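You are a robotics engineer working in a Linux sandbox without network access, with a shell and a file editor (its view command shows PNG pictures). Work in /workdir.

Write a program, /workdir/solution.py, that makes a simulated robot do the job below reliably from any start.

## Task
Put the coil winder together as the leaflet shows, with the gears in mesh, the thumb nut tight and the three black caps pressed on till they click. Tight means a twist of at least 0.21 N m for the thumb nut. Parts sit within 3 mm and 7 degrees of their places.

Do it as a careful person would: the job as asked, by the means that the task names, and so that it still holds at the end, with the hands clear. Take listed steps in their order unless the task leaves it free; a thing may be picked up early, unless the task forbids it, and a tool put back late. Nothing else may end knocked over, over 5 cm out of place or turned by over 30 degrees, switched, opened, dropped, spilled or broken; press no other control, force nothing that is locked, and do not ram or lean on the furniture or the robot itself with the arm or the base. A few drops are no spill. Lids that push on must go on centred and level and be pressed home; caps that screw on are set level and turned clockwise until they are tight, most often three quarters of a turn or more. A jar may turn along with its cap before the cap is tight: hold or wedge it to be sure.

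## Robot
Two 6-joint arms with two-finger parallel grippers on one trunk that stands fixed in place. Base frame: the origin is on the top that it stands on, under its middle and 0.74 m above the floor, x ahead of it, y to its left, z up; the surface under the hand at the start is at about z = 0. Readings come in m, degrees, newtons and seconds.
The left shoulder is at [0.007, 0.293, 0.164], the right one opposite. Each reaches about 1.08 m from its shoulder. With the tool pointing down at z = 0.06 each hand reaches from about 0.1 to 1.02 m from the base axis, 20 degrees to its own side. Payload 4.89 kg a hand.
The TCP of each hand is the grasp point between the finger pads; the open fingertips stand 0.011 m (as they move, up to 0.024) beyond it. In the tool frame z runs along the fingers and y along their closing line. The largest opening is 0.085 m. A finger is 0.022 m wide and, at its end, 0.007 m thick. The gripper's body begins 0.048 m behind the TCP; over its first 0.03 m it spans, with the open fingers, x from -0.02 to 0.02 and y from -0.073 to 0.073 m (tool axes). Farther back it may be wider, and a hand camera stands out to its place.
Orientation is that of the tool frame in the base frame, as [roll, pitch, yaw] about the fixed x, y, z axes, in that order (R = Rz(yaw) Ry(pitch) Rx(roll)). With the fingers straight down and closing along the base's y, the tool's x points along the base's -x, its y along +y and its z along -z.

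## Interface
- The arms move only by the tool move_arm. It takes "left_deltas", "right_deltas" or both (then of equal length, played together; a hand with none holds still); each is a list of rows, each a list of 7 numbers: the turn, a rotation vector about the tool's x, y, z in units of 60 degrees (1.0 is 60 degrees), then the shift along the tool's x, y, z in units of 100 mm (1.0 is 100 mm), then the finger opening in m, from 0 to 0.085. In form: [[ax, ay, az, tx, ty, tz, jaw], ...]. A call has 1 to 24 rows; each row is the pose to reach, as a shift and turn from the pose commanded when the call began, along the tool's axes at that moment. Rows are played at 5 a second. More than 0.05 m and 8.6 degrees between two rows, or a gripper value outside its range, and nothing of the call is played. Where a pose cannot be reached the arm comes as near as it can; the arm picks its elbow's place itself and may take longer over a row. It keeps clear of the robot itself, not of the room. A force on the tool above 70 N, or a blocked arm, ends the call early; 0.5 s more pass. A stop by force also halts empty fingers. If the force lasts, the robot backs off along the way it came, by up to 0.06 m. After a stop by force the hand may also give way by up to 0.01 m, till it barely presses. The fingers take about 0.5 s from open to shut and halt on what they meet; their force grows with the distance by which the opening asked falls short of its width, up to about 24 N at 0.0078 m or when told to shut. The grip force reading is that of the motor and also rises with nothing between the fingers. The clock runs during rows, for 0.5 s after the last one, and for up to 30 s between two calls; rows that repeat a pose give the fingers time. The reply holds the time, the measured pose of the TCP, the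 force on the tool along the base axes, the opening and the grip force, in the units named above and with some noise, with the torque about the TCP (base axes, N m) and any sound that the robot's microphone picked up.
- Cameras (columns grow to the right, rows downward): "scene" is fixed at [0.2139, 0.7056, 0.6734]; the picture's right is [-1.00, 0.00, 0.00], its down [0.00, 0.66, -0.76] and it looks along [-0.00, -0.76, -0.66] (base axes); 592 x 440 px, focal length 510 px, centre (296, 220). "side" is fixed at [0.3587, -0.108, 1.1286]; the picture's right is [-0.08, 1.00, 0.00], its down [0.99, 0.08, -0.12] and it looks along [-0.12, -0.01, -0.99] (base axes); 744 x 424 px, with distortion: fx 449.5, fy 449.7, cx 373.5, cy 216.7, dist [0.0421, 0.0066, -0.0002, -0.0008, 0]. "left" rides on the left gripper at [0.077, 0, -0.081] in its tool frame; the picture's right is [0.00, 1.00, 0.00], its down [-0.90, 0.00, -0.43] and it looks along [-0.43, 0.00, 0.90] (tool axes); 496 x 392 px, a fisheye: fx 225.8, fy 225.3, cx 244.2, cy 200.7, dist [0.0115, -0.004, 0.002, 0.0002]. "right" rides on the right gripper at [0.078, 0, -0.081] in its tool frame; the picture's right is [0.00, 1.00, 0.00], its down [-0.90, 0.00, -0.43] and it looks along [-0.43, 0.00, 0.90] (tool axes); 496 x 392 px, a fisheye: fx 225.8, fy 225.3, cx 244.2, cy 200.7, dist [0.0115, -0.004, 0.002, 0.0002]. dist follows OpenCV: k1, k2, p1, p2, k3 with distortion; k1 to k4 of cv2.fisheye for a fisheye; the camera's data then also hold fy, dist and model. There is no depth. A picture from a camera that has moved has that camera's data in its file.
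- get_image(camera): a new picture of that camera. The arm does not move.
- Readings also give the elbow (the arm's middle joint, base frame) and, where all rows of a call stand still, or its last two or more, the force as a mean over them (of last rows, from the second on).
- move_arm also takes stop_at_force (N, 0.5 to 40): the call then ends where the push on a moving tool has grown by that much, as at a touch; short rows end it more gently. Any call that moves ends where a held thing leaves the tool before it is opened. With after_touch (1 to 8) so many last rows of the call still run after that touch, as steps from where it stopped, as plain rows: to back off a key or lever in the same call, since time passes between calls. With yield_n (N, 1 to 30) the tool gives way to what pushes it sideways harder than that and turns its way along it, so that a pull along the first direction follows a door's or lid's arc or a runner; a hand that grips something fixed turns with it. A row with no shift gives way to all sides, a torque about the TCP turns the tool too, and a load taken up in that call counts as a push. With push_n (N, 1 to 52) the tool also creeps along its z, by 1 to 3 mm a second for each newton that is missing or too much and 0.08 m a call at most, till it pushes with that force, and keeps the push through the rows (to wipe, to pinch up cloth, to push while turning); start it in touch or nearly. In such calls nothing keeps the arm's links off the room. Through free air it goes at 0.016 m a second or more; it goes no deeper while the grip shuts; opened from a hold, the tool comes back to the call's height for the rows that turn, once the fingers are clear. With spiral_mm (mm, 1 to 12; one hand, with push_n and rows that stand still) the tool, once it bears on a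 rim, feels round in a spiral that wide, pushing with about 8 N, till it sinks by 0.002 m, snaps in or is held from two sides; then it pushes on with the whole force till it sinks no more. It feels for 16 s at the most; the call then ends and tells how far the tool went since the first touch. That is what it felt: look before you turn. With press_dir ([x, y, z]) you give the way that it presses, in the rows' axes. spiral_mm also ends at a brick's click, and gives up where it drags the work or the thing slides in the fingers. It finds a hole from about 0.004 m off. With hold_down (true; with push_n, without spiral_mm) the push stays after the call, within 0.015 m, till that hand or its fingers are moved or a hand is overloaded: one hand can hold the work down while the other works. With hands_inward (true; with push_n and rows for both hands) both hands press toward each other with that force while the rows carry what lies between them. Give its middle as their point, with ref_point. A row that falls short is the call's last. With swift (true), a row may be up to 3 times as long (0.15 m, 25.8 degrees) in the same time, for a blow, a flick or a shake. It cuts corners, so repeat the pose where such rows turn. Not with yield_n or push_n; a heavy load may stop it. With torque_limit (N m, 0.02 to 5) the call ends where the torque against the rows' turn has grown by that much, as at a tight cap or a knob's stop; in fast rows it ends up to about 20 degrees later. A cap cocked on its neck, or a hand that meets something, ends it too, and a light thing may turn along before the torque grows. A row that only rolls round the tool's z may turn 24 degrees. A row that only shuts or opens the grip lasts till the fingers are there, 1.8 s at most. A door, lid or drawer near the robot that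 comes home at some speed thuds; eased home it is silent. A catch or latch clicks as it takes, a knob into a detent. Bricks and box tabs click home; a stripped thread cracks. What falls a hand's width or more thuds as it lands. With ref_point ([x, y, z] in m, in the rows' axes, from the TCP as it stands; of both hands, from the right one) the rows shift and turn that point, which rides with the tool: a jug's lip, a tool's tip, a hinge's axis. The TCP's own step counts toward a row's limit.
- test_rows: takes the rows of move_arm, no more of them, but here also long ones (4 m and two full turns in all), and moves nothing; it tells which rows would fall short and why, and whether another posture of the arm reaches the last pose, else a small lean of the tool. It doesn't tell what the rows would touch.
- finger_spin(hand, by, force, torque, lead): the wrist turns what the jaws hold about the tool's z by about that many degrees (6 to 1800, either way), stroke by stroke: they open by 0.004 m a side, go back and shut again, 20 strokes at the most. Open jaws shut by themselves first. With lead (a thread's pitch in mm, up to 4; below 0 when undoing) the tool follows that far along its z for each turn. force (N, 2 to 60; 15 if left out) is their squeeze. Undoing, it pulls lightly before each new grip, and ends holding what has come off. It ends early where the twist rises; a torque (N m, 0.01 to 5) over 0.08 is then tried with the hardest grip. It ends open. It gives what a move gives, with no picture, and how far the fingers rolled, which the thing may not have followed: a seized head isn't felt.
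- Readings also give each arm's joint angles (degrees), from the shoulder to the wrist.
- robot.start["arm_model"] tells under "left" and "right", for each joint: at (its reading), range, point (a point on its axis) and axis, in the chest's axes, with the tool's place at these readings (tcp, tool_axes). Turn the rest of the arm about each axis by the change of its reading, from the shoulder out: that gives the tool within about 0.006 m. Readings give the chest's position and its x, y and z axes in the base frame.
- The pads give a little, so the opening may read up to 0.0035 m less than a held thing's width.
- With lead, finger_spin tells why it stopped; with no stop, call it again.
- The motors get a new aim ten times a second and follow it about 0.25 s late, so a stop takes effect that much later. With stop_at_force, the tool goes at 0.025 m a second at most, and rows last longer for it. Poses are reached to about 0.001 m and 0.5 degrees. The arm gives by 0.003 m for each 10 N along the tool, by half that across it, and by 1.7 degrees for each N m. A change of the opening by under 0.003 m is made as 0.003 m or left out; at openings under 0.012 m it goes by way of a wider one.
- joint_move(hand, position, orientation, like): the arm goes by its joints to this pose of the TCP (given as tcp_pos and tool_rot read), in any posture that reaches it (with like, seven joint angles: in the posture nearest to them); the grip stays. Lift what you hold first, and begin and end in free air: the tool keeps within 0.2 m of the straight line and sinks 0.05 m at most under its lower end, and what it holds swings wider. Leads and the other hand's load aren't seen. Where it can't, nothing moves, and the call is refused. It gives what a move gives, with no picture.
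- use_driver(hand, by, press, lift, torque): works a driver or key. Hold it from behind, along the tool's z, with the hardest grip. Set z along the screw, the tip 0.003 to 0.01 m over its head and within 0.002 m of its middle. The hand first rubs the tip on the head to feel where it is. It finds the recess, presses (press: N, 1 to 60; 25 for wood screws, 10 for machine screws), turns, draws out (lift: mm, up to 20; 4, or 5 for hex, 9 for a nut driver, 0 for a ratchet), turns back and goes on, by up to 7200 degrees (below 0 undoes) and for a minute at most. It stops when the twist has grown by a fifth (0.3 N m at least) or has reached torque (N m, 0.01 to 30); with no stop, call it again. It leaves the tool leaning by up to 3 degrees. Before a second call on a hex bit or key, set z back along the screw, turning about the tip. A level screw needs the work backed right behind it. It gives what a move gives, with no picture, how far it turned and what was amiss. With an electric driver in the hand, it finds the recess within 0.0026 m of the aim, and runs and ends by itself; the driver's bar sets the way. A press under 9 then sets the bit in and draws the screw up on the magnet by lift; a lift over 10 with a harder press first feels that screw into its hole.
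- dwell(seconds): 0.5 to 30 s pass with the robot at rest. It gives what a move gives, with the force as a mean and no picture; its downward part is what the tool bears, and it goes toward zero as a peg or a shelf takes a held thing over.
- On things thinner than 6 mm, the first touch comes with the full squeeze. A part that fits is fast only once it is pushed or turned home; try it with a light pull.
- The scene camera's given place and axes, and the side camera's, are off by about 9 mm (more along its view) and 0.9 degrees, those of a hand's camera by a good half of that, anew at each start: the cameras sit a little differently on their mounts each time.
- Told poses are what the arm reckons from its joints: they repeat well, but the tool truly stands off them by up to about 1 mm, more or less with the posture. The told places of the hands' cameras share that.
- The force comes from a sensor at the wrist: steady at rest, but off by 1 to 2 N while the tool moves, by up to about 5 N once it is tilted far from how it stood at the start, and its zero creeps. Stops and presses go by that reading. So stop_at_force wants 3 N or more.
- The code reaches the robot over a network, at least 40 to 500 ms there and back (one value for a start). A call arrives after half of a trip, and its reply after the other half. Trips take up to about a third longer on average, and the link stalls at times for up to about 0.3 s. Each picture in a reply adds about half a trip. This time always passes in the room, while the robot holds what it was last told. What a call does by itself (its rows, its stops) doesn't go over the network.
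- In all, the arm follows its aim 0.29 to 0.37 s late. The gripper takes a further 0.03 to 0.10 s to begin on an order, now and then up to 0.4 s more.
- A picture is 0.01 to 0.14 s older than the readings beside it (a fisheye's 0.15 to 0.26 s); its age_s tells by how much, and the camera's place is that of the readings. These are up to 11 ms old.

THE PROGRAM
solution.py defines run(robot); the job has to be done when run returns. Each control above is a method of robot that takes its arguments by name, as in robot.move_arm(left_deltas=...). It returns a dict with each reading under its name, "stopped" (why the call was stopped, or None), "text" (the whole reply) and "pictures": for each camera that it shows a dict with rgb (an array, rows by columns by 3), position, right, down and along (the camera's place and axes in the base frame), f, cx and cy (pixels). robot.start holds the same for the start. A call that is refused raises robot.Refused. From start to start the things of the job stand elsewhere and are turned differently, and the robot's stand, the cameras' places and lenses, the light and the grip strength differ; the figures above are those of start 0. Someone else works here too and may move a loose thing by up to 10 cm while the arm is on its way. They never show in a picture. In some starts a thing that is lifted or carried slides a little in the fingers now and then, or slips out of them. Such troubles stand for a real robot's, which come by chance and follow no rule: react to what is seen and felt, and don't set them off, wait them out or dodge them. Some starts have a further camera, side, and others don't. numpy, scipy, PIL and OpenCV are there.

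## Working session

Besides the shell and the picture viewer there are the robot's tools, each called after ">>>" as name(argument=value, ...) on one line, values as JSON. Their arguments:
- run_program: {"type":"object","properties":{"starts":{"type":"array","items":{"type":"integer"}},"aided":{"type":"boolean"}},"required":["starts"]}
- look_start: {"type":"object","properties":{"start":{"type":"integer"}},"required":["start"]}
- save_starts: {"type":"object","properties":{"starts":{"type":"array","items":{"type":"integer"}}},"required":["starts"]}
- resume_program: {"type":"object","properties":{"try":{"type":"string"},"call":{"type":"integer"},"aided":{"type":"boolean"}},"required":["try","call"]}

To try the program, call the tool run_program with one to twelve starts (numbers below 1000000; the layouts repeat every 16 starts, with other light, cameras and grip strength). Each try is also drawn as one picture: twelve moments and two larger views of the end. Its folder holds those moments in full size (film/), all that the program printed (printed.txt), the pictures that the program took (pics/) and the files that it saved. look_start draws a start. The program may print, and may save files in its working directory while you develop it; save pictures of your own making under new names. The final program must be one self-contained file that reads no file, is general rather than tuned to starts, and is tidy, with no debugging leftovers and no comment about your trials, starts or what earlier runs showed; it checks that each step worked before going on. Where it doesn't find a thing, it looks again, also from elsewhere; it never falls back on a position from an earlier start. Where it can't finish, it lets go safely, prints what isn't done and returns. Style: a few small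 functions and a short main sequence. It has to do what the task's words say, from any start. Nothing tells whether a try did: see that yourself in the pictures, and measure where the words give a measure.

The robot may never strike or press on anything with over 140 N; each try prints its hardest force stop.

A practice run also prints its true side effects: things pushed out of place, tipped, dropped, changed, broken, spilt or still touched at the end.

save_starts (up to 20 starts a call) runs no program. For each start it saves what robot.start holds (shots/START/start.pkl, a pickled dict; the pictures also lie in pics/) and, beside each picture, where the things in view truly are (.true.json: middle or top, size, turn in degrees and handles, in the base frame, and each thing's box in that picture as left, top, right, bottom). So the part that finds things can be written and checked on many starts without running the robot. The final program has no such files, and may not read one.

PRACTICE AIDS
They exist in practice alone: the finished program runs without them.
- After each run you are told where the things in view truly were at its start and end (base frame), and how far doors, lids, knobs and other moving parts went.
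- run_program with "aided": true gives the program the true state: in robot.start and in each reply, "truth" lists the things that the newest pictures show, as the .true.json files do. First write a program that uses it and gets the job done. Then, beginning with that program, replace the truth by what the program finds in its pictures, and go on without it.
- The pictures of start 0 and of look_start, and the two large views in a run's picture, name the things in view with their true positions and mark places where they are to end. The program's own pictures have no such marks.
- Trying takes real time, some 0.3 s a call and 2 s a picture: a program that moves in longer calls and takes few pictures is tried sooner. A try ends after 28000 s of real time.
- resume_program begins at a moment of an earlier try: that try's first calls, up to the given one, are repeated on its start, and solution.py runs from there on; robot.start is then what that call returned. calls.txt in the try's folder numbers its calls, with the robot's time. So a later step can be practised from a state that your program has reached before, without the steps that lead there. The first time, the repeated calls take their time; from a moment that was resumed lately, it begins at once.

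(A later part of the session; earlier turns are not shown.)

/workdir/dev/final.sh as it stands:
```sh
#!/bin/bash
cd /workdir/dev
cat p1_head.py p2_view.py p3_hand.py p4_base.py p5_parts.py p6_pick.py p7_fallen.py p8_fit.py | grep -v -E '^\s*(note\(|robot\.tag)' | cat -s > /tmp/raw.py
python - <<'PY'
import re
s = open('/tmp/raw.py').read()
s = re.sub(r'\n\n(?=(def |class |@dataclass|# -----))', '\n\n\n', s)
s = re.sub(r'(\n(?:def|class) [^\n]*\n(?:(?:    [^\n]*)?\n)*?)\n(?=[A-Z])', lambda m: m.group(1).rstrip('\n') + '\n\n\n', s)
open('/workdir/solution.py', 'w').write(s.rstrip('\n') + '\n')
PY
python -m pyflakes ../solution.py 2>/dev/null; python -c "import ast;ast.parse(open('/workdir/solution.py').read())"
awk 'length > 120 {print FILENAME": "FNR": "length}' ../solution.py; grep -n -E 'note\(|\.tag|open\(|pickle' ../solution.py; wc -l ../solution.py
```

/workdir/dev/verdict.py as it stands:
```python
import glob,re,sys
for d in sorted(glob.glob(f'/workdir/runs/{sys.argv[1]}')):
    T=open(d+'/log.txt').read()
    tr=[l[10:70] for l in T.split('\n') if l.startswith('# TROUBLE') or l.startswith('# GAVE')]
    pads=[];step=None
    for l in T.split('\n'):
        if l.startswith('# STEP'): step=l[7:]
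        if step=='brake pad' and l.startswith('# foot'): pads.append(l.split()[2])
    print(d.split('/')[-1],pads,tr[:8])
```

>>> run_program(starts=[500,501,502,503,504,505,506,507,508,509,510,511], aided=true)

```text
start 500: the program ran to its end; ended at 1370 s after 731 calls; force stops 0; side effects: none; picture: runs/049_start500/film.png
truly, at the start (base frame, m): brake pad middle [0.235, 0.424, 0.008], turned -105.0 degrees; brake pad middle [0.356, 0.298, 0.008], turned -105.0 degrees; wire spool middle [0.373, 0.382, 0.024], turned -105.0 degrees; pressure plate middle [0.284, 0.318, 0.008], turned -105.0 degrees; guide pulley middle [0.211, 0.337, 0.011], turned -105.0 degrees; chuck pinion middle [0.21, -0.266, 0.022], turned -75.0 degrees; idler gear middle [0.238, -0.351, 0.014], turned -75.0 degrees; crank gear middle [0.366, -0.307, 0.023], turned -75.0 degrees; winding mandrel middle [0.439, -0.099, 0.032], turned -63.0 degrees; thumb nut middle [0.302, 0.406, 0.012], turned -105.0 degrees; push cap middle [0.277, -0.243, 0.011], turned -75.0 degrees; push cap middle [0.286, -0.297, 0.011], turned -75.0 degrees; push cap middle [0.339, -0.226, 0.011], turned -75.0 degrees; mandrel holder middle [0.439, -0.099, 0.009], turned -63.0 degrees; leaflet middle [0.68, 0.119, 0.133], turned -90.0 degrees; spool parts tray middle [0.295, 0.361, 0.008], turned -105.0 degrees
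truly, at the end (base frame, m): brake pad middle [0.327, 0.128, 0.018], turned 44.0 degrees; brake pad middle [0.327, 0.128, 0.065], turned 11.0 degrees; wire spool middle [0.327, 0.128, 0.041], turned -9.0 degrees; pressure plate middle [0.327, 0.128, 0.073], turned 38.0 degrees; guide pulley middle [0.305, 0.066, 0.042], turned -19.0 degrees; chuck pinion middle [0.327, 0.014, 0.034], turned -46.0 degrees; idler gear middle [0.327, -0.016, 0.026], turned -6.0 degrees; crank gear middle [0.327, -0.061, 0.035], turned -89.0 degrees; winding mandrel middle [0.327, 0.014, 0.065], turned -14.0 degrees; thumb nut middle [0.327, 0.128, 0.085], turned -175.0 degrees; push cap middle [0.305, 0.066, 0.057], turned -24.0 degrees; push cap middle [0.327, -0.061, 0.044], turned -42.0 degrees; push cap middle [0.327, -0.017, 0.044], turned -21.0 degrees; gear tray middle [0.296, -0.295, 0.008], turned -75.0 degrees; spool parts tray middle [0.295, 0.361, 0.008], turned -105.0 degrees; mandrel holder middle [0.439, -0.099, 0.009], turned -63.0 degrees
brake pad: it is not in the hand
thumb nut: it did not go on

start 501: the program ran to its end; ended at 976 s after 480 calls; force stops 0; side effects: none; picture: runs/049_start501/film.png
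truly, at the start (base frame, m): brake pad middle [0.222, 0.274, 0.008], turned -63.0 degrees; brake pad middle [0.397, 0.26, 0.008], turned -63.0 degrees; wire spool middle [0.354, 0.334, 0.024], turned -63.0 degrees; pressure plate middle [0.33, 0.227, 0.008], turned -63.0 degrees; guide pulley middle [0.263, 0.193, 0.011], turned -63.0 degrees; chuck pinion middle [0.409, -0.308, 0.022], turned -91.0 degrees; idler gear middle [0.412, -0.398, 0.014], turned -91.0 degrees; crank gear middle [0.547, -0.391, 0.023], turned -91.0 degrees; winding mandrel middle [0.441, -0.166, 0.032], turned -56.0 degrees; thumb nut middle [0.285, 0.305, 0.012], turned -63.0 degrees; push cap middle [0.479, -0.305, 0.011], turned -91.0 degrees; push cap middle [0.473, -0.36, 0.011], turned -91.0 degrees; push cap middle [0.544, -0.306, 0.011], turned -91.0 degrees; small carton middle [0.707, 0.36, 0.045], turned -84.0 degrees; leaflet middle [0.642, 0.003, 0.133], turned -84.0 degrees; mandrel holder middle [0.441, -0.166, 0.009], turned -56.0 degrees
truly, at the end (base frame, m): brake pad middle [0.327, 0.028, 0.018], turned 77.0 degrees; brake pad middle [0.327, 0.028, 0.065], turned 49.0 degrees; wire spool middle [0.327, 0.028, 0.041], turned 44.0 degrees; pressure plate middle [0.327, 0.029, 0.073], turned 63.0 degrees; guide pulley middle [0.305, -0.034, 0.042], turned 116.0 degrees; chuck pinion middle [0.327, -0.086, 0.034], turned -23.0 degrees; idler gear middle [0.327, -0.116, 0.026], turned -3.0 degrees; crank gear middle [0.327, -0.161, 0.035], turned -90.0 degrees; winding mandrel middle [0.327, -0.086, 0.065], turned 0.0 degrees; thumb nut middle [0.327, 0.028, 0.085], turned -137.0 degrees; push cap middle [0.327, -0.117, 0.044], turned -23.0 degrees; push cap middle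 [0.305, -0.034, 0.057], turned -10.0 degrees; push cap middle [0.327, -0.161, 0.044], turned -24.0 degrees; spool parts tray middle [0.31, 0.267, 0.008], turned -63.0 degrees; mandrel holder middle [0.441, -0.166, 0.009], turned -56.0 degrees; gear tray middle [0.483, -0.36, 0.008], turned -91.0 degrees
thumb nut: it is not in the hand

start 502: the program ran to its end; ended at 930 s after 480 calls; force stops 0; side effects: none; picture: runs/049_start502/film.png
truly, at the start (base frame, m): brake pad middle [0.211, 0.346, 0.008], turned -80.0 degrees; brake pad middle [0.374, 0.283, 0.008], turned -80.0 degrees; wire spool middle [0.354, 0.366, 0.024], turned -80.0 degrees; pressure plate middle [0.3, 0.27, 0.008], turned -80.0 degrees; guide pulley middle [0.226, 0.258, 0.011], turned -80.0 degrees; chuck pinion middle [0.262, -0.255, 0.022], turned -88.0 degrees; idler gear middle [0.271, -0.345, 0.014], turned -88.0 degrees; crank gear middle [0.405, -0.33, 0.023], turned -88.0 degrees; winding mandrel middle [0.452, -0.009, 0.032], turned -110.0 degrees; thumb nut middle [0.28, 0.358, 0.012], turned -80.0 degrees; push cap middle [0.332, -0.248, 0.011], turned -88.0 degrees; push cap middle [0.329, -0.303, 0.011], turned -88.0 degrees; push cap middle [0.397, -0.245, 0.011], turned -88.0 degrees; leaflet middle [0.615, 0.004, 0.133], turned -94.0 degrees; mandrel holder middle [0.451, -0.009, 0.009], turned -110.0 degrees; small carton middle [0.657, 0.41, 0.045], turned -84.0 degrees
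truly, at the end (base frame, m): brake pad middle [0.277, 0.078, 0.065], turned 123.0 degrees; brake pad middle [0.277, 0.078, 0.018], turned 44.0 degrees; wire spool middle [0.277, 0.078, 0.041], turned 14.0 degrees; pressure plate middle [0.277, 0.078, 0.073], turned 42.0 degrees; guide pulley middle [0.255, 0.016, 0.042], turned 95.0 degrees; chuck pinion middle [0.277, -0.036, 0.034], turned -35.0 degrees; idler gear middle [0.277, -0.066, 0.026], turned -58.0 degrees; crank gear middle [0.277, -0.111, 0.035], turned -90.0 degrees; winding mandrel middle [0.277, -0.036, 0.065], turned -66.0 degrees; thumb nut middle [0.277, 0.078, 0.085], turned -120.0 degrees; push cap middle [0.277, -0.066, 0.044], turned -21.0 degrees; push cap middle [0.255, 0.016, 0.057], turned -22.0 degrees; push cap middle [0.277, -0.111, 0.044], turned -22.0 degrees; gear tray middle [0.339, -0.302, 0.008], turned -88.0 degrees; spool parts tray middle [0.292, 0.315, 0.008], turned -80.0 degrees; small carton middle [0.657, 0.41, 0.045], turned -84.0 degrees

start 503: the program ran to its end; ended at 1546 s after 659 calls; force stops 0; side effects: none; picture: runs/049_start503/film.png
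truly, at the start (base frame, m): brake pad middle [0.257, 0.364, 0.008], turned -88.0 degrees; brake pad middle [0.411, 0.28, 0.008], turned -88.0 degrees; wire spool middle [0.402, 0.365, 0.024], turned -88.0 degrees; pressure plate middle [0.336, 0.277, 0.008], turned -88.0 degrees; guide pulley middle [0.261, 0.274, 0.011], turned -88.0 degrees; chuck pinion middle [0.226, -0.192, 0.022], turned -97.0 degrees; idler gear middle [0.219, -0.282, 0.014], turned -97.0 degrees; crank gear middle [0.355, -0.289, 0.023], turned -97.0 degrees; winding mandrel middle [0.477, -0.079, 0.032], turned -59.0 degrees; thumb nut middle [0.327, 0.367, 0.012], turned -88.0 degrees; push cap middle [0.296, -0.196, 0.011], turned -97.0 degrees; push cap middle [0.284, -0.25, 0.011], turned -97.0 degrees; push cap middle [0.361, -0.205, 0.011], turned -97.0 degrees; leaflet middle [0.673, -0.005, 0.133], turned -91.0 degrees; mandrel holder middle [0.477, -0.079, 0.009], turned -59.0 degrees; small carton middle [0.707, 0.46, 0.045], turned -84.0 degrees
truly, at the end (base frame, m): brake pad middle [0.327, 0.128, 0.018], turned 37.0 degrees; brake pad middle [0.327, 0.128, 0.065], turned 25.0 degrees; wire spool middle [0.327, 0.128, 0.041], turned -24.0 degrees; pressure plate middle [0.327, 0.128, 0.073], turned 30.0 degrees; guide pulley middle [0.305, 0.066, 0.042], turned 44.0 degrees; chuck pinion middle [0.327, 0.014, 0.034], turned -48.0 degrees; idler gear middle [0.327, -0.016, 0.026], turned -65.0 degrees; crank gear middle [0.327, -0.061, 0.035], turned -89.0 degrees; winding mandrel middle [0.327, 0.014, 0.065], turned -15.0 degrees; thumb nut middle [0.327, 0.128, 0.085], turned -141.0 degrees; push cap middle [0.327, -0.061, 0.044], turned -52.0 degrees; push cap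 middle [0.305, 0.066, 0.057], turned -44.0 degrees; push cap middle [0.327, -0.017, 0.044], turned -43.0 degrees; spool parts tray middle [0.334, 0.322, 0.008], turned -88.0 degrees; gear tray middle [0.294, -0.251, 0.008], turned -97.0 degrees; mandrel holder middle [0.477, -0.079, 0.009], turned -59.0 degrees
brake pad: it is not in the hand
brake pad: the fingers met something beside it

start 504: the program ran to its end; ended at 848 s after 423 calls; force stops 0; side effects: none; picture: runs/049_start504/film.png
truly, at the start (base frame, m): brake pad middle [0.351, 0.354, 0.008], turned -96.0 degrees; brake pad middle [0.49, 0.248, 0.008], turned -96.0 degrees; wire spool middle [0.494, 0.333, 0.024], turned -96.0 degrees; pressure plate middle [0.415, 0.256, 0.008], turned -96.0 degrees; guide pulley middle [0.341, 0.264, 0.011], turned -96.0 degrees; chuck pinion middle [0.25, -0.22, 0.022], turned -112.0 degrees; idler gear middle [0.221, -0.305, 0.014], turned -112.0 degrees; crank gear middle [0.35, -0.347, 0.023], turned -112.0 degrees; winding mandrel middle [0.485, -0.095, 0.032], turned -70.0 degrees; thumb nut middle [0.42, 0.346, 0.012], turned -96.0 degrees; push cap middle [0.317, -0.241, 0.011], turned -112.0 degrees; push cap middle [0.292, -0.29, 0.011], turned -112.0 degrees; push cap middle [0.377, -0.266, 0.011], turned -112.0 degrees; spool parts tray middle [0.42, 0.301, 0.008], turned -96.0 degrees; leaflet middle [0.676, 0.03, 0.133], turned -90.0 degrees; mandrel holder middle [0.485, -0.095, 0.009], turned -70.0 degrees
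truly, at the end (base frame, m): brake pad middle [0.327, 0.128, 0.018], turned 8.0 degrees; brake pad middle [0.327, 0.128, 0.065], turned 15.0 degrees; wire spool middle [0.328, 0.128, 0.041], turned 6.0 degrees; pressure plate middle [0.327, 0.128, 0.073], turned 18.0 degrees; guide pulley middle [0.305, 0.066, 0.042], turned 23.0 degrees; chuck pinion middle [0.327, 0.014, 0.034], turned -111.0 degrees; idler gear middle [0.327, -0.016, 0.026], turned -4.0 degrees; crank gear middle [0.327, -0.061, 0.035], turned -90.0 degrees; winding mandrel middle [0.327, 0.015, 0.065], turned -18.0 degrees; thumb nut middle [0.327, 0.128, 0.085], turned -179.0 degrees; push cap middle [0.305, 0.066, 0.057], turned -60.0 degrees; push cap middle [0.327, -0.016, 0.044], turned -52.0 degrees; push cap middle [0.327, -0.061, 0.044], turned -48.0 degrees; spool parts tray middle [0.42, 0.301, 0.008], turned -96.0 degrees; gear tray middle [0.301, -0.294, 0.008], turned -112.0 degrees; mandrel holder middle [0.485, -0.095, 0.009], turned -70.0 degrees

start 505: the program ran to its end; ended at 1321 s after 718 calls; force stops 0; side effects: none; picture: runs/049_start505/film.png
truly, at the start (base frame, m): brake pad middle [0.246, 0.416, 0.008], turned -110.0 degrees; brake pad middle [0.355, 0.279, 0.008], turned -110.0 degrees; wire spool middle [0.38, 0.36, 0.024], turned -110.0 degrees; pressure plate middle [0.285, 0.305, 0.008], turned -110.0 degrees; guide pulley middle [0.214, 0.331, 0.011], turned -110.0 degrees; chuck pinion middle [0.3, -0.252, 0.022], turned -91.0 degrees; idler gear middle [0.303, -0.342, 0.014], turned -91.0 degrees; crank gear middle [0.438, -0.336, 0.023], turned -91.0 degrees; winding mandrel middle [0.447, 0.045, 0.032], turned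 -64.0 degrees; thumb nut middle [0.311, 0.391, 0.012], turned -110.0 degrees; push cap middle [0.37, -0.249, 0.011], turned -91.0 degrees; push cap middle [0.364, -0.304, 0.011], turned -91.0 degrees; push cap middle [0.435, -0.25, 0.011], turned -91.0 degrees; mandrel holder middle [0.447, 0.045, 0.009], turned -64.0 degrees; small carton middle [0.707, 0.46, 0.045], turned -84.0 degrees; spool parts tray middle [0.3, 0.347, 0.008], turned -110.0 degrees
truly, at the end (base frame, m): brake pad middle [0.327, 0.128, 0.018], turned -7.0 degrees; brake pad middle [0.327, 0.128, 0.065], turned -6.0 degrees; wire spool middle [0.327, 0.128, 0.042], turned -11.0 degrees; pressure plate middle [0.328, 0.128, 0.073], turned 40.0 degrees; guide pulley middle [0.305, 0.066, 0.042], turned 30.0 degrees; chuck pinion middle [0.327, 0.014, 0.034], turned -73.0 degrees; idler gear middle [0.327, -0.017, 0.026], turned 5.0 degrees; crank gear middle [0.327, -0.061, 0.035], turned -91.0 degrees; winding mandrel middle [0.327, 0.014, 0.065], turned -24.0 degrees; thumb nut middle [0.327, 0.128, 0.085], turned -62.0 degrees; push cap middle [0.327, -0.061, 0.044], turned -30.0 degrees; push cap middle [0.327, -0.017, 0.044], turned -22.0 degrees; push cap middle [0.305, 0.066, 0.057], turned -24.0 degrees; gear tray middle [0.374, -0.304, 0.008], turned -92.0 degrees; spool parts tray middle [0.3, 0.347, 0.008], turned -110.0 degrees; mandrel holder middle [0.447, 0.045, 0.009], turned -64.0 degrees
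brake pad: it is not in the hand
thumb nut: stopped in row 4 (left hand): the held thing left the tool; the commanded pose is now the measured one
thumb nut: stopped in row 4 (left hand): the held thing left the tool; the commanded pose is now the measured one

start 506: the program ran to its end; ended at 1403 s after 631 calls; force stops 0; side effects: none; picture: runs/049_start506/film.png
truly, at the start (base frame, m): brake pad middle [0.204, 0.423, 0.008], turned -76.0 degrees; brake pad middle [0.372, 0.373, 0.008], turned -76.0 degrees; wire spool middle [0.346, 0.455, 0.024], turned -76.0 degrees; pressure plate middle [0.299, 0.355, 0.008], turned -76.0 degrees; guide pulley middle [0.227, 0.336, 0.011], turned -76.0 degrees; chuck pinion middle [0.139, -0.184, 0.022], turned -93.0 degrees; idler gear middle [0.138, -0.274, 0.014], turned -93.0 degrees; crank gear middle [0.274, -0.272, 0.023], turned -93.0 degrees; winding mandrel middle [0.38, -0.08, 0.032], turned -96.0 degrees; thumb nut middle [0.272, 0.441, 0.012], turned -76.0 degrees; push cap middle [0.209, -0.183, 0.011], turned -93.0 degrees; push cap middle [0.201, -0.238, 0.011], turned -93.0 degrees; push cap middle [0.274, -0.187, 0.011], turned -93.0 degrees; leaflet middle [0.579, 0.048, 0.133], turned -93.0 degrees; mandrel holder middle [0.38, -0.08, 0.009], turned -96.0 degrees; large unit middle [0.352, 0.935, 0.047], turned -30.0 degrees
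truly, at the end (base frame, m): brake pad middle [0.277, 0.178, 0.065], turned 76.0 degrees; brake pad middle [0.277, 0.178, 0.018], turned 17.0 degrees; wire spool middle [0.277, 0.178, 0.041], turned 14.0 degrees; pressure plate middle [0.277, 0.178, 0.073], turned 58.0 degrees; guide pulley middle [0.255, 0.116, 0.042], turned 113.0 degrees; chuck pinion middle [0.277, 0.064, 0.034], turned -111.0 degrees; idler gear middle [0.277, 0.033, 0.026], turned -4.0 degrees; crank gear middle [0.277, -0.011, 0.035], turned -90.0 degrees; winding mandrel middle [0.277, 0.064, 0.065], turned -52.0 degrees; thumb nut middle [0.277, 0.178, 0.085], turned 135.0 degrees; push cap middle [0.277, 0.033, 0.044], turned -89.0 degrees; push cap middle [0.255, 0.116, 0.057], turned -24.0 degrees; push cap middle [0.277, -0.011, 0.044], turned -90.0 degrees; spool parts tray middle [0.288, 0.398, 0.008], turned -76.0 degrees; gear tray middle [0.211, -0.238, 0.008], turned -93.0 degrees; mandrel holder middle [0.38, -0.08, 0.009], turned -96.0 degrees

start 507: the program ran to its end; ended at 1051 s after 552 calls; force stops 0; side effects: none; picture: runs/049_start507/film.png
truly, at the start (base frame, m): brake pad middle [0.2, 0.368, 0.008], turned -75.0 degrees; brake pad middle [0.368, 0.318, 0.008], turned -75.0 degrees; wire spool middle [0.342, 0.399, 0.024], turned -75.0 degrees; pressure plate middle [0.295, 0.299, 0.008], turned -75.0 degrees; guide pulley middle [0.222, 0.281, 0.011], turned -75.0 degrees; chuck pinion middle [0.41, -0.206, 0.022], turned -112.0 degrees; idler gear middle [0.381, -0.291, 0.014], turned -112.0 degrees; crank gear middle [0.51, -0.333, 0.023], turned -112.0 degrees; winding mandrel middle [0.443, -0.015, 0.032], turned -56.0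 degrees; thumb nut middle [0.268, 0.385, 0.012], turned -75.0 degrees; push cap middle [0.477, -0.228, 0.011], turned -112.0 degrees; push cap middle [0.452, -0.277, 0.011], turned -112.0 degrees; push cap middle [0.537, -0.253, 0.011], turned -112.0 degrees; small carton middle [0.707, 0.46, 0.045], turned -84.0 degrees; spool parts tray middle [0.284, 0.343, 0.008], turned -75.0 degrees; mandrel holder middle [0.443, -0.015, 0.009], turned -56.0 degrees
truly, at the end (base frame, m): brake pad middle [0.327, 0.128, 0.018], turned -18.0 degrees; brake pad middle [0.327, 0.128, 0.066], turned 33.0 degrees; wire spool middle [0.327, 0.128, 0.042], turned 18.0 degrees; pressure plate middle [0.327, 0.128, 0.073], turned 43.0 degrees; guide pulley middle [0.305, 0.066, 0.042], turned 12.0 degrees; chuck pinion middle [0.327, 0.014, 0.034], turned 75.0 degrees; idler gear middle [0.327, -0.016, 0.026], turned -26.0 degrees; crank gear middle [0.327, -0.061, 0.035], turned -89.0 degrees; winding mandrel middle [0.327, 0.015, 0.065], turned -13.0 degrees; thumb nut middle [0.327, 0.128, 0.085], turned 175.0 degrees; push cap middle [0.327, -0.016, 0.044], turned -47.0 degrees; push cap middle [0.305, 0.066, 0.057], turned -42.0 degrees; push cap middle [0.327, -0.061, 0.044], turned -41.0 degrees; spool parts tray middle [0.284, 0.343, 0.008], turned -75.0 degrees; gear tray middle [0.461, -0.281, 0.008], turned -112.0 degrees; leaflet middle [0.634, 0.139, 0.133], turned -84.0 degrees
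chuck pinion: stopped in row 9 (right hand): the held thing left the tool; the commanded pose is now the measured one

start 508: the program ran to its end; ended at 1101 s after 555 calls; force stops 0; side effects: none; picture: runs/049_start508/film.png
truly, at the start (base frame, m): brake pad middle [0.226, 0.324, 0.008], turned -82.0 degrees; brake pad middle [0.387, 0.257, 0.008], turned -82.0 degrees; wire spool middle [0.37, 0.34, 0.024], turned -82.0 degrees; pressure plate middle [0.313, 0.246, 0.008], turned -82.0 degrees; guide pulley middle [0.239, 0.235, 0.011], turned -82.0 degrees; chuck pinion middle [0.243, -0.323, 0.022], turned -64.0 degrees; idler gear middle [0.286, -0.402, 0.014], turned -64.0 degrees; crank gear middle [0.404, -0.335, 0.023], turned -64.0 degrees; winding mandrel middle [0.427, -0.048, 0.032], turned -97.0 degrees; thumb nut middle [0.295, 0.334, 0.012], turned -82.0 degrees; push cap middle [0.304, -0.289, 0.011], turned -64.0 degrees; push cap middle [0.323, -0.34, 0.011], turned -64.0 degrees; push cap middle [0.362, -0.261, 0.011], turned -64.0 degrees; leaflet middle [0.608, 0.088, 0.133], turned -88.0 degrees; small carton middle [0.657, 0.41, 0.045], turned -84.0 degrees; mandrel holder middle [0.427, -0.048, 0.009], turned -97.0 degrees
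truly, at the end (base frame, m): brake pad middle [0.277, 0.078, 0.065], turned 6.0 degrees; brake pad middle [0.277, 0.078, 0.018], turned 39.0 degrees; wire spool middle [0.277, 0.079, 0.041], turned 22.0 degrees; pressure plate middle [0.277, 0.078, 0.073], turned 44.0 degrees; guide pulley middle [0.255, 0.016, 0.042], turned 77.0 degrees; chuck pinion middle [0.277, -0.036, 0.034], turned 11.0 degrees; idler gear middle [0.277, -0.066, 0.026], turned 75.0 degrees; crank gear middle [0.277, -0.111, 0.035], turned -90.0 degrees; winding mandrel middle [0.277, -0.036, 0.065], turned -50.0 degrees; thumb nut middle [0.277, 0.078, 0.085], turned -129.0 degrees; push cap middle [0.277, -0.066, 0.044], turned -14.0 degrees; push cap middle [0.255, 0.016, 0.057], turned 23.0 degrees; push cap middle [0.277, -0.111, 0.044], turned -3.0 degrees; gear tray middle [0.332, -0.336, 0.008], turned -64.0 degrees; spool parts tray middle [0.307, 0.29, 0.008], turned -82.0 degrees; mandrel holder middle [0.427, -0.048, 0.009], turned -97.0 degrees
pressure plate: stopped in row 4 (left hand): the held thing left the tool; the commanded pose is now the measured one

start 509: the program ran to its end; ended at 991 s after 507 calls; force stops 0; side effects: none; picture: runs/049_start509/film.png
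truly, at the start (base frame, m): brake pad middle [0.352, 0.403, 0.008], turned -101.0 degrees; brake pad middle [0.481, 0.286, 0.008], turned -101.0 degrees; wire spool middle [0.493, 0.37, 0.024], turned -101.0 degrees; pressure plate middle [0.408, 0.3, 0.008], turned -101.0 degrees; guide pulley middle [0.334, 0.315, 0.011], turned -101.0 degrees; chuck pinion middle [0.235, -0.266, 0.022], turned -94.0 degrees; idler gear middle [0.233, -0.356, 0.014], turned -94.0 degrees; crank gear middle [0.369, -0.356, 0.023], turned -94.0 degrees; winding mandrel middle [0.489, -0.07, 0.032], turned -100.0 degrees; thumb nut middle [0.42, 0.389, 0.012], turned -101.0 degrees; push cap middle [0.305, -0.266, 0.011], turned -94.0 degrees; push cap middle [0.296, -0.321, 0.011], turned -94.0 degrees; push cap middle [0.37, -0.271, 0.011], turned -94.0 degrees; small carton middle [0.707, 0.46, 0.045], turned -84.0 degrees; leaflet middle [0.657, -0.013, 0.133], turned -92.0 degrees; mandrel holder middle [0.488, -0.07, 0.009], turned -100.0 degrees
truly, at the end (base frame, m): brake pad middle [0.327, 0.128, 0.018], turned 5.0 degrees; brake pad middle [0.327, 0.128, 0.065], turned -6.0 degrees; wire spool middle [0.327, 0.128, 0.042], turned -4.0 degrees; pressure plate middle [0.327, 0.128, 0.073], turned 8.0 degrees; guide pulley middle [0.305, 0.066, 0.042], turned 12.0 degrees; chuck pinion middle [0.327, 0.014, 0.034], turned -114.0 degrees; idler gear middle [0.327, -0.016, 0.026], turned -103.0 degrees; crank gear middle [0.327, -0.061, 0.035], turned -90.0 degrees; winding mandrel middle [0.327, 0.014, 0.065], turned -50.0 degrees; thumb nut middle [0.327, 0.128, 0.085], turned -165.0 degrees; push cap middle [0.305, 0.066, 0.057], turned -21.0 degrees; push cap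 middle [0.327, -0.016, 0.044], turned -69.0 degrees; push cap middle [0.327, -0.061, 0.044], turned -21.0 degrees; spool parts tray middle [0.417, 0.344, 0.008], turned -101.0 degrees; gear tray middle [0.306, -0.322, 0.008], turned -94.0 degrees; mandrel holder middle [0.488, -0.07, 0.009], turned -100.0 degrees
brake pad: it is not in the hand

start 510: the program ran to its end; ended at 999 s after 453 calls; force stops 0; side effects: none; picture: runs/049_start510/film.png
truly, at the start (base frame, m): brake pad middle [0.277, 0.361, 0.008], turned -82.0 degrees; brake pad middle [0.438, 0.294, 0.008], turned -82.0 degrees; wire spool middle [0.421, 0.377, 0.024], turned -82.0 degrees; pressure plate middle [0.364, 0.283, 0.008], turned -82.0 degrees; guide pulley middle [0.29, 0.272, 0.011], turned -82.0 degrees; chuck pinion middle [0.231, -0.266, 0.022], turned -63.0 degrees; idler gear middle [0.276, -0.345, 0.014], turned -63.0 degrees; crank gear middle [0.392, -0.275, 0.023], turned -63.0 degrees; winding mandrel middle [0.451, -0.042, 0.032], turned -82.0 degrees; thumb nut middle [0.346, 0.371, 0.012], turned -82.0 degrees; push cap middle [0.292, -0.231, 0.011], turned -63.0 degrees; push cap middle [0.312, -0.282, 0.011], turned -63.0 degrees; push cap middle [0.35, -0.201, 0.011], turned -63.0 degrees; small carton middle [0.707, 0.46, 0.045], turned -84.0 degrees; leaflet middle [0.629, 0.099, 0.133], turned -84.0 degrees; mandrel holder middle [0.451, -0.042, 0.009], turned -82.0 degrees
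truly, at the end (base frame, m): brake pad middle [0.327, 0.128, 0.018], turned -14.0 degrees; brake pad middle [0.327, 0.128, 0.065], turned 31.0 degrees; wire spool middle [0.327, 0.128, 0.042], turned 13.0 degrees; pressure plate middle [0.327, 0.129, 0.073], turned 32.0 degrees; guide pulley middle [0.305, 0.066, 0.042], turned 42.0 degrees; chuck pinion middle [0.327, 0.014, 0.034], turned -106.0 degrees; idler gear middle [0.327, -0.017, 0.026], turned -6.0 degrees; crank gear middle [0.327, -0.061, 0.035], turned -89.0 degrees; winding mandrel middle [0.327, 0.014, 0.065], turned -37.0 degrees; thumb nut middle [0.327, 0.128, 0.085], turned -155.0 degrees; push cap middle [0.327, -0.017, 0.044], turned -36.0 degrees; push cap middle [0.305, 0.066, 0.057], turned -2.0 degrees; push cap middle [0.327, -0.061, 0.044], turned -12.0 degrees; spool parts tray middle [0.357, 0.328, 0.008], turned -82.0 degrees; gear tray middle [0.321, -0.277, 0.008], turned -63.0 degrees; mandrel holder middle [0.45, -0.042, 0.009], turned -82.0 degrees

start 511: the program ran to its end; ended at 1180 s after 579 calls; force stops 0; side effects: none; picture: runs/049_start511/film.png
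truly, at the start (base frame, m): brake pad middle [0.268, 0.453, 0.008], turned -123.0 degrees; brake pad middle [0.345, 0.296, 0.008], turned -123.0 degrees; wire spool middle [0.387, 0.37, 0.024], turned -123.0 degrees; pressure plate middle [0.282, 0.337, 0.008], turned -123.0 degrees; guide pulley middle [0.219, 0.378, 0.011], turned -123.0 degrees; chuck pinion middle [0.209, -0.276, 0.022], turned -83.0 degrees; idler gear middle [0.225, -0.365, 0.014], turned -83.0 degrees; crank gear middle [0.358, -0.338, 0.023], turned -83.0 degrees; winding mandrel middle [0.447, -0.066, 0.032], turned -113.0 degrees; thumb nut middle [0.327, 0.415, 0.012], turned -123.0 degrees; push cap middle [0.277, -0.262, 0.011], turned -83.0 degrees; push cap middle [0.279, -0.318, 0.011], turned -83.0 degrees; push cap middle [0.342, -0.254, 0.011], turned -83.0 degrees; leaflet middle [0.621, 0.127, 0.133], turned -94.0 degrees; small carton middle [0.707, 0.46, 0.045], turned -84.0 degrees; mandrel holder middle [0.447, -0.066, 0.009], turned -113.0 degrees
truly, at the end (base frame, m): brake pad middle [0.327, 0.128, 0.065], turned -87.0 degrees; brake pad middle [0.328, 0.128, 0.018], turned -11.0 degrees; wire spool middle [0.327, 0.128, 0.041], turned -16.0 degrees; pressure plate middle [0.327, 0.128, 0.073], turned -66.0 degrees; guide pulley middle [0.305, 0.066, 0.042], turned 88.0 degrees; chuck pinion middle [0.327, 0.014, 0.034], turned -62.0 degrees; idler gear middle [0.327, -0.016, 0.026], turned -37.0 degrees; crank gear middle [0.327, -0.061, 0.035], turned -90.0 degrees; winding mandrel middle [0.327, 0.015, 0.065], turned -67.0 degrees; thumb nut middle [0.327, 0.128, 0.085], turned 122.0 degrees; push cap middle [0.327, -0.017, 0.044], turned -25.0 degrees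; push cap middle [0.305, 0.066, 0.057], turned -42.0 degrees; push cap middle [0.327, -0.061, 0.045], turned -23.0 degrees; spool parts tray middle [0.306, 0.374, 0.008], turned -123.0 degrees; gear tray middle [0.289, -0.316, 0.008], turned -83.0 degrees; mandrel holder middle [0.446, -0.066, 0.009], turned -113.0 degrees
pressure plate: it is not in the hand
```

```bash
cd /workdir/dev && python verdict.py '049_*' | cut -c1-260; for r in 500 503 505 509; do grep -B3 "brake pad it is not in the hand" ../runs/049_start$r/log.txt | cut -c1-170; done; grep -B8 "did not go on" ../runs/049_start500/log.txt | cut -c1-110;  grep -B5 "met something" ../runs/049_start503/log.txt | cut -c1-190
```

```text
049_start500 ['0.0194', '0.061'] ['brake pad it is not in the hand', 'thumb nut it did not go on']
049_start501 ['0.0193', '0.0604'] ['thumb nut it is not in the hand']
049_start502 ['0.0194', '0.0616'] []
049_start503 ['0.0704', '0.0774'] ['brake pad it is not in the hand', 'brake pad the fingers met something beside it']
049_start504 ['0.0185', '0.0611'] []
049_start505 ['0.0711', '0.0859'] ['brake pad it is not in the hand', 'thumb nut stopped in row 4 (left hand): the held thing left ', 'thumb nut stopped in row 4 (left hand): the held thing left ']
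049_start506 ['0.0797', '0.0814'] []
049_start507 ['0.019', '0.0616'] ['chuck pinion stopped in row 9 (right hand): the held thing l']
049_start508 ['0.019', '0.0603'] ['pressure plate stopped in row 4 (left hand): the held thing ']
049_start509 ['0.085', '0.061'] ['brake pad it is not in the hand']
049_start510 ['0.0206', '0.0852'] []
049_start511 ['0.0187', '0.0615'] ['pressure plate it is not in the hand']
74 l 105s take<take_upright  p=[474.2 299.6  69.2] y=-16.1 t=0.6 F=[-0.1, -0.7, 0.7] Tz=-0.01 w=53.9 g=0.1 
75 l 108s take<take_upright {'stop_at_force': 5} p=[473.5 300.   23.7] y=-16.1 t=0.0 F=[-0.1, 0.1, 0.4] Tz=0.01 w=53.9 g=0.0 
76 l 110s grip<close_on  p=[473.5 300.   24.1] y=-16.1 t=0.0 F=[0.2, -0.4, 0.7] Tz=0.01 w=34.4 g=3.7 
# TROUBLE brake pad it is not in the hand
48 l 93s take<take_upright  p=[271.3 360.1  72.6] y=-15.9 t=16.1 F=[0.0, 0.2, -0.6] Tz=0.0 w=54.4 g=0.0 
49 l 96s take<take_upright {'stop_at_force': 5} p=[259.4 363.8  30.6] y=-15.5 t=15.9 F=[-0.1, -0.5, -1.1] Tz=-0.02 w=54.4 g=0.2 
50 l 98s grip<close_on  p=[259.3 363.8  30.6] y=-15.5 t=15.9 F=[0.1, -0.4, -1.3] Tz=-0.01 w=36.4 g=0.0 
# TROUBLE brake pad it is not in the hand
119 l 180s take<take_upright  p=[354.  279.9  72.5] y=-25.2 t=0.2 F=[-0.1, -0.7, 0.1] Tz=0.0 w=53.8 g=0.0 
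120 l 182s take<take_upright {'stop_at_force': 5} p=[355.4 278.8  28. ] y=-25.6 t=0.3 F=[-0.1, -0.3, 0.2] Tz=0.02 w=53.8 g=0.0 
121 l 184s grip<close_on  p=[355.4 278.7  28. ] y=-25.6 t=0.3 F=[0.0, -0.7, 0.1] Tz=0.02 w=36.7 g=0.1 
# TROUBLE brake pad it is not in the hand
92 l 142s take<take_upright  p=[480.5 286.4  72.4] y=-17.7 t=0.3 F=[0.0, 0.3, 0.9] Tz=0.0 w=54.4 g=0.0 
93 l 144s take<take_upright {'stop_at_force': 5} p=[480.2 286.4  28.1] y=-17.7 t=0.2 F=[0.5, 0.4, 0.8] Tz=0.01 w=54.4 g=0.2 
94 l 146s grip<close_on  p=[480.1 286.4  28.1] y=-17.7 t=0.2 F=[0.5, 0.4, 0.8] Tz=0.0 w=36.4 g=0.0 
# TROUBLE brake pad it is not in the hand
267 l 422s travel<carry  p=[326.2 127.3 134. ] y=89.8 t=0.1 F=[-0.5, 0.5, -0.5] Tz=0.0 w=28.8 g=44.8 
268 l 423s travel<carry  p=[326.3 125.8 127.9] y=89.7 t=0.1 F=[-0.5, 0.3, -0.5] Tz=0.02 w=28.8 g=44.6 
269 l 425s touch<lower {'stop_at_force': 4} p=[325.9 126.6 116.3] y=89.7 t=0.1 F=[-0.6, 0.2, 0.9] Tz=0.01 w=28
# foot 0.0884 seat 0.0854
270 l 430s lower<fit {'push_n': 8, 'spiral_mm': 4, 'press_dir': [0.001745328365898309, 1.22514845490862e-16, 0
# foot 0.0884
271 l 436s lower<fit {'push_n': 8, 'spiral_mm': 8, 'press_dir': [-0.0017453283658983088, 0.0017453257076118804
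# foot 0.0882
# TROUBLE thumb nut it did not go on
96 l 196s hover<take_upright {'stop_at_force': 5} p=[319.3 317.4  87.4] y=-21.7 t=0.1 F=[0.2, 0.3, -0.4] Tz=0.02 w=85.2 g=0.0 
97 l LOOK hover<take_upright 
# hover [([0.4095, 0.2809, 0.004], np.float64(0.8)), ([0.3185, 0.3177, 0.004], np.float64(0.69))]
99 l 199s take<take_upright  p=[318.1 317.4  72.7] y=-21.7 t=0.4 F=[0.5, 0.5, -0.3] Tz=0.02 w=54.4 g=0.1 
100 l 202s take<take_upright {'stop_at_force': 5} p=[318.3 317.6  34.4] y=-21.7 t=0.1 F=[-0.5, -0.2, 1.8] Tz=0.01 w=54.4 g=0.2 stopped in row 3 (left hand): FORCE
# TROUBLE brake pad the fingers met something beside it
```

```bash
cd /workdir/dev && ./final.sh && python unused.py; diff final_v1.py ../solution.py; cp ../solution.py final_v2.py
```

```text
1309 ../solution.py
unused ['run']
attrs set() paints []
longest [(37, 'seize'), (33, 'fit_shape'), (25, 'strays'), (24, 'righted'), (23, 'find_base'), (22, 'hover')]
735,736c735,736
<     opening = width - (0.0035 if part is PAD else 0.014)
<     if hand.grip(opening):
---
>     squeeze, give = (0.0035, 0.0055) if part is PAD else (0.014, 0.0045)
>     if hand.grip(width - squeeze):
738,739c738,739
<         hand.grip(opening)
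<     return hand.holds and hand.width > width - 0.0045
---
>         hand.grip(width - squeeze)
>     return hand.holds and hand.width > width - give
1144,1145c1144,1147
<     """Slides the held part down its post, feeling for the bore if it bears on the tip, and lets it go."""
<     entered = max(step.post[2] - 0.005, step.seat + 0.0015)
---
>     """Slides the held part down its post, feeling for the bore if it bears on the tip, and lets it go.
> 
>     A push would tip the soft pad out of its light grip; let go on the tip, it slides on by itself."""
>     entered = step.post[2] + 0.004 if step.part is PAD else max(step.post[2] - 0.005, step.seat + 0.0015)
```

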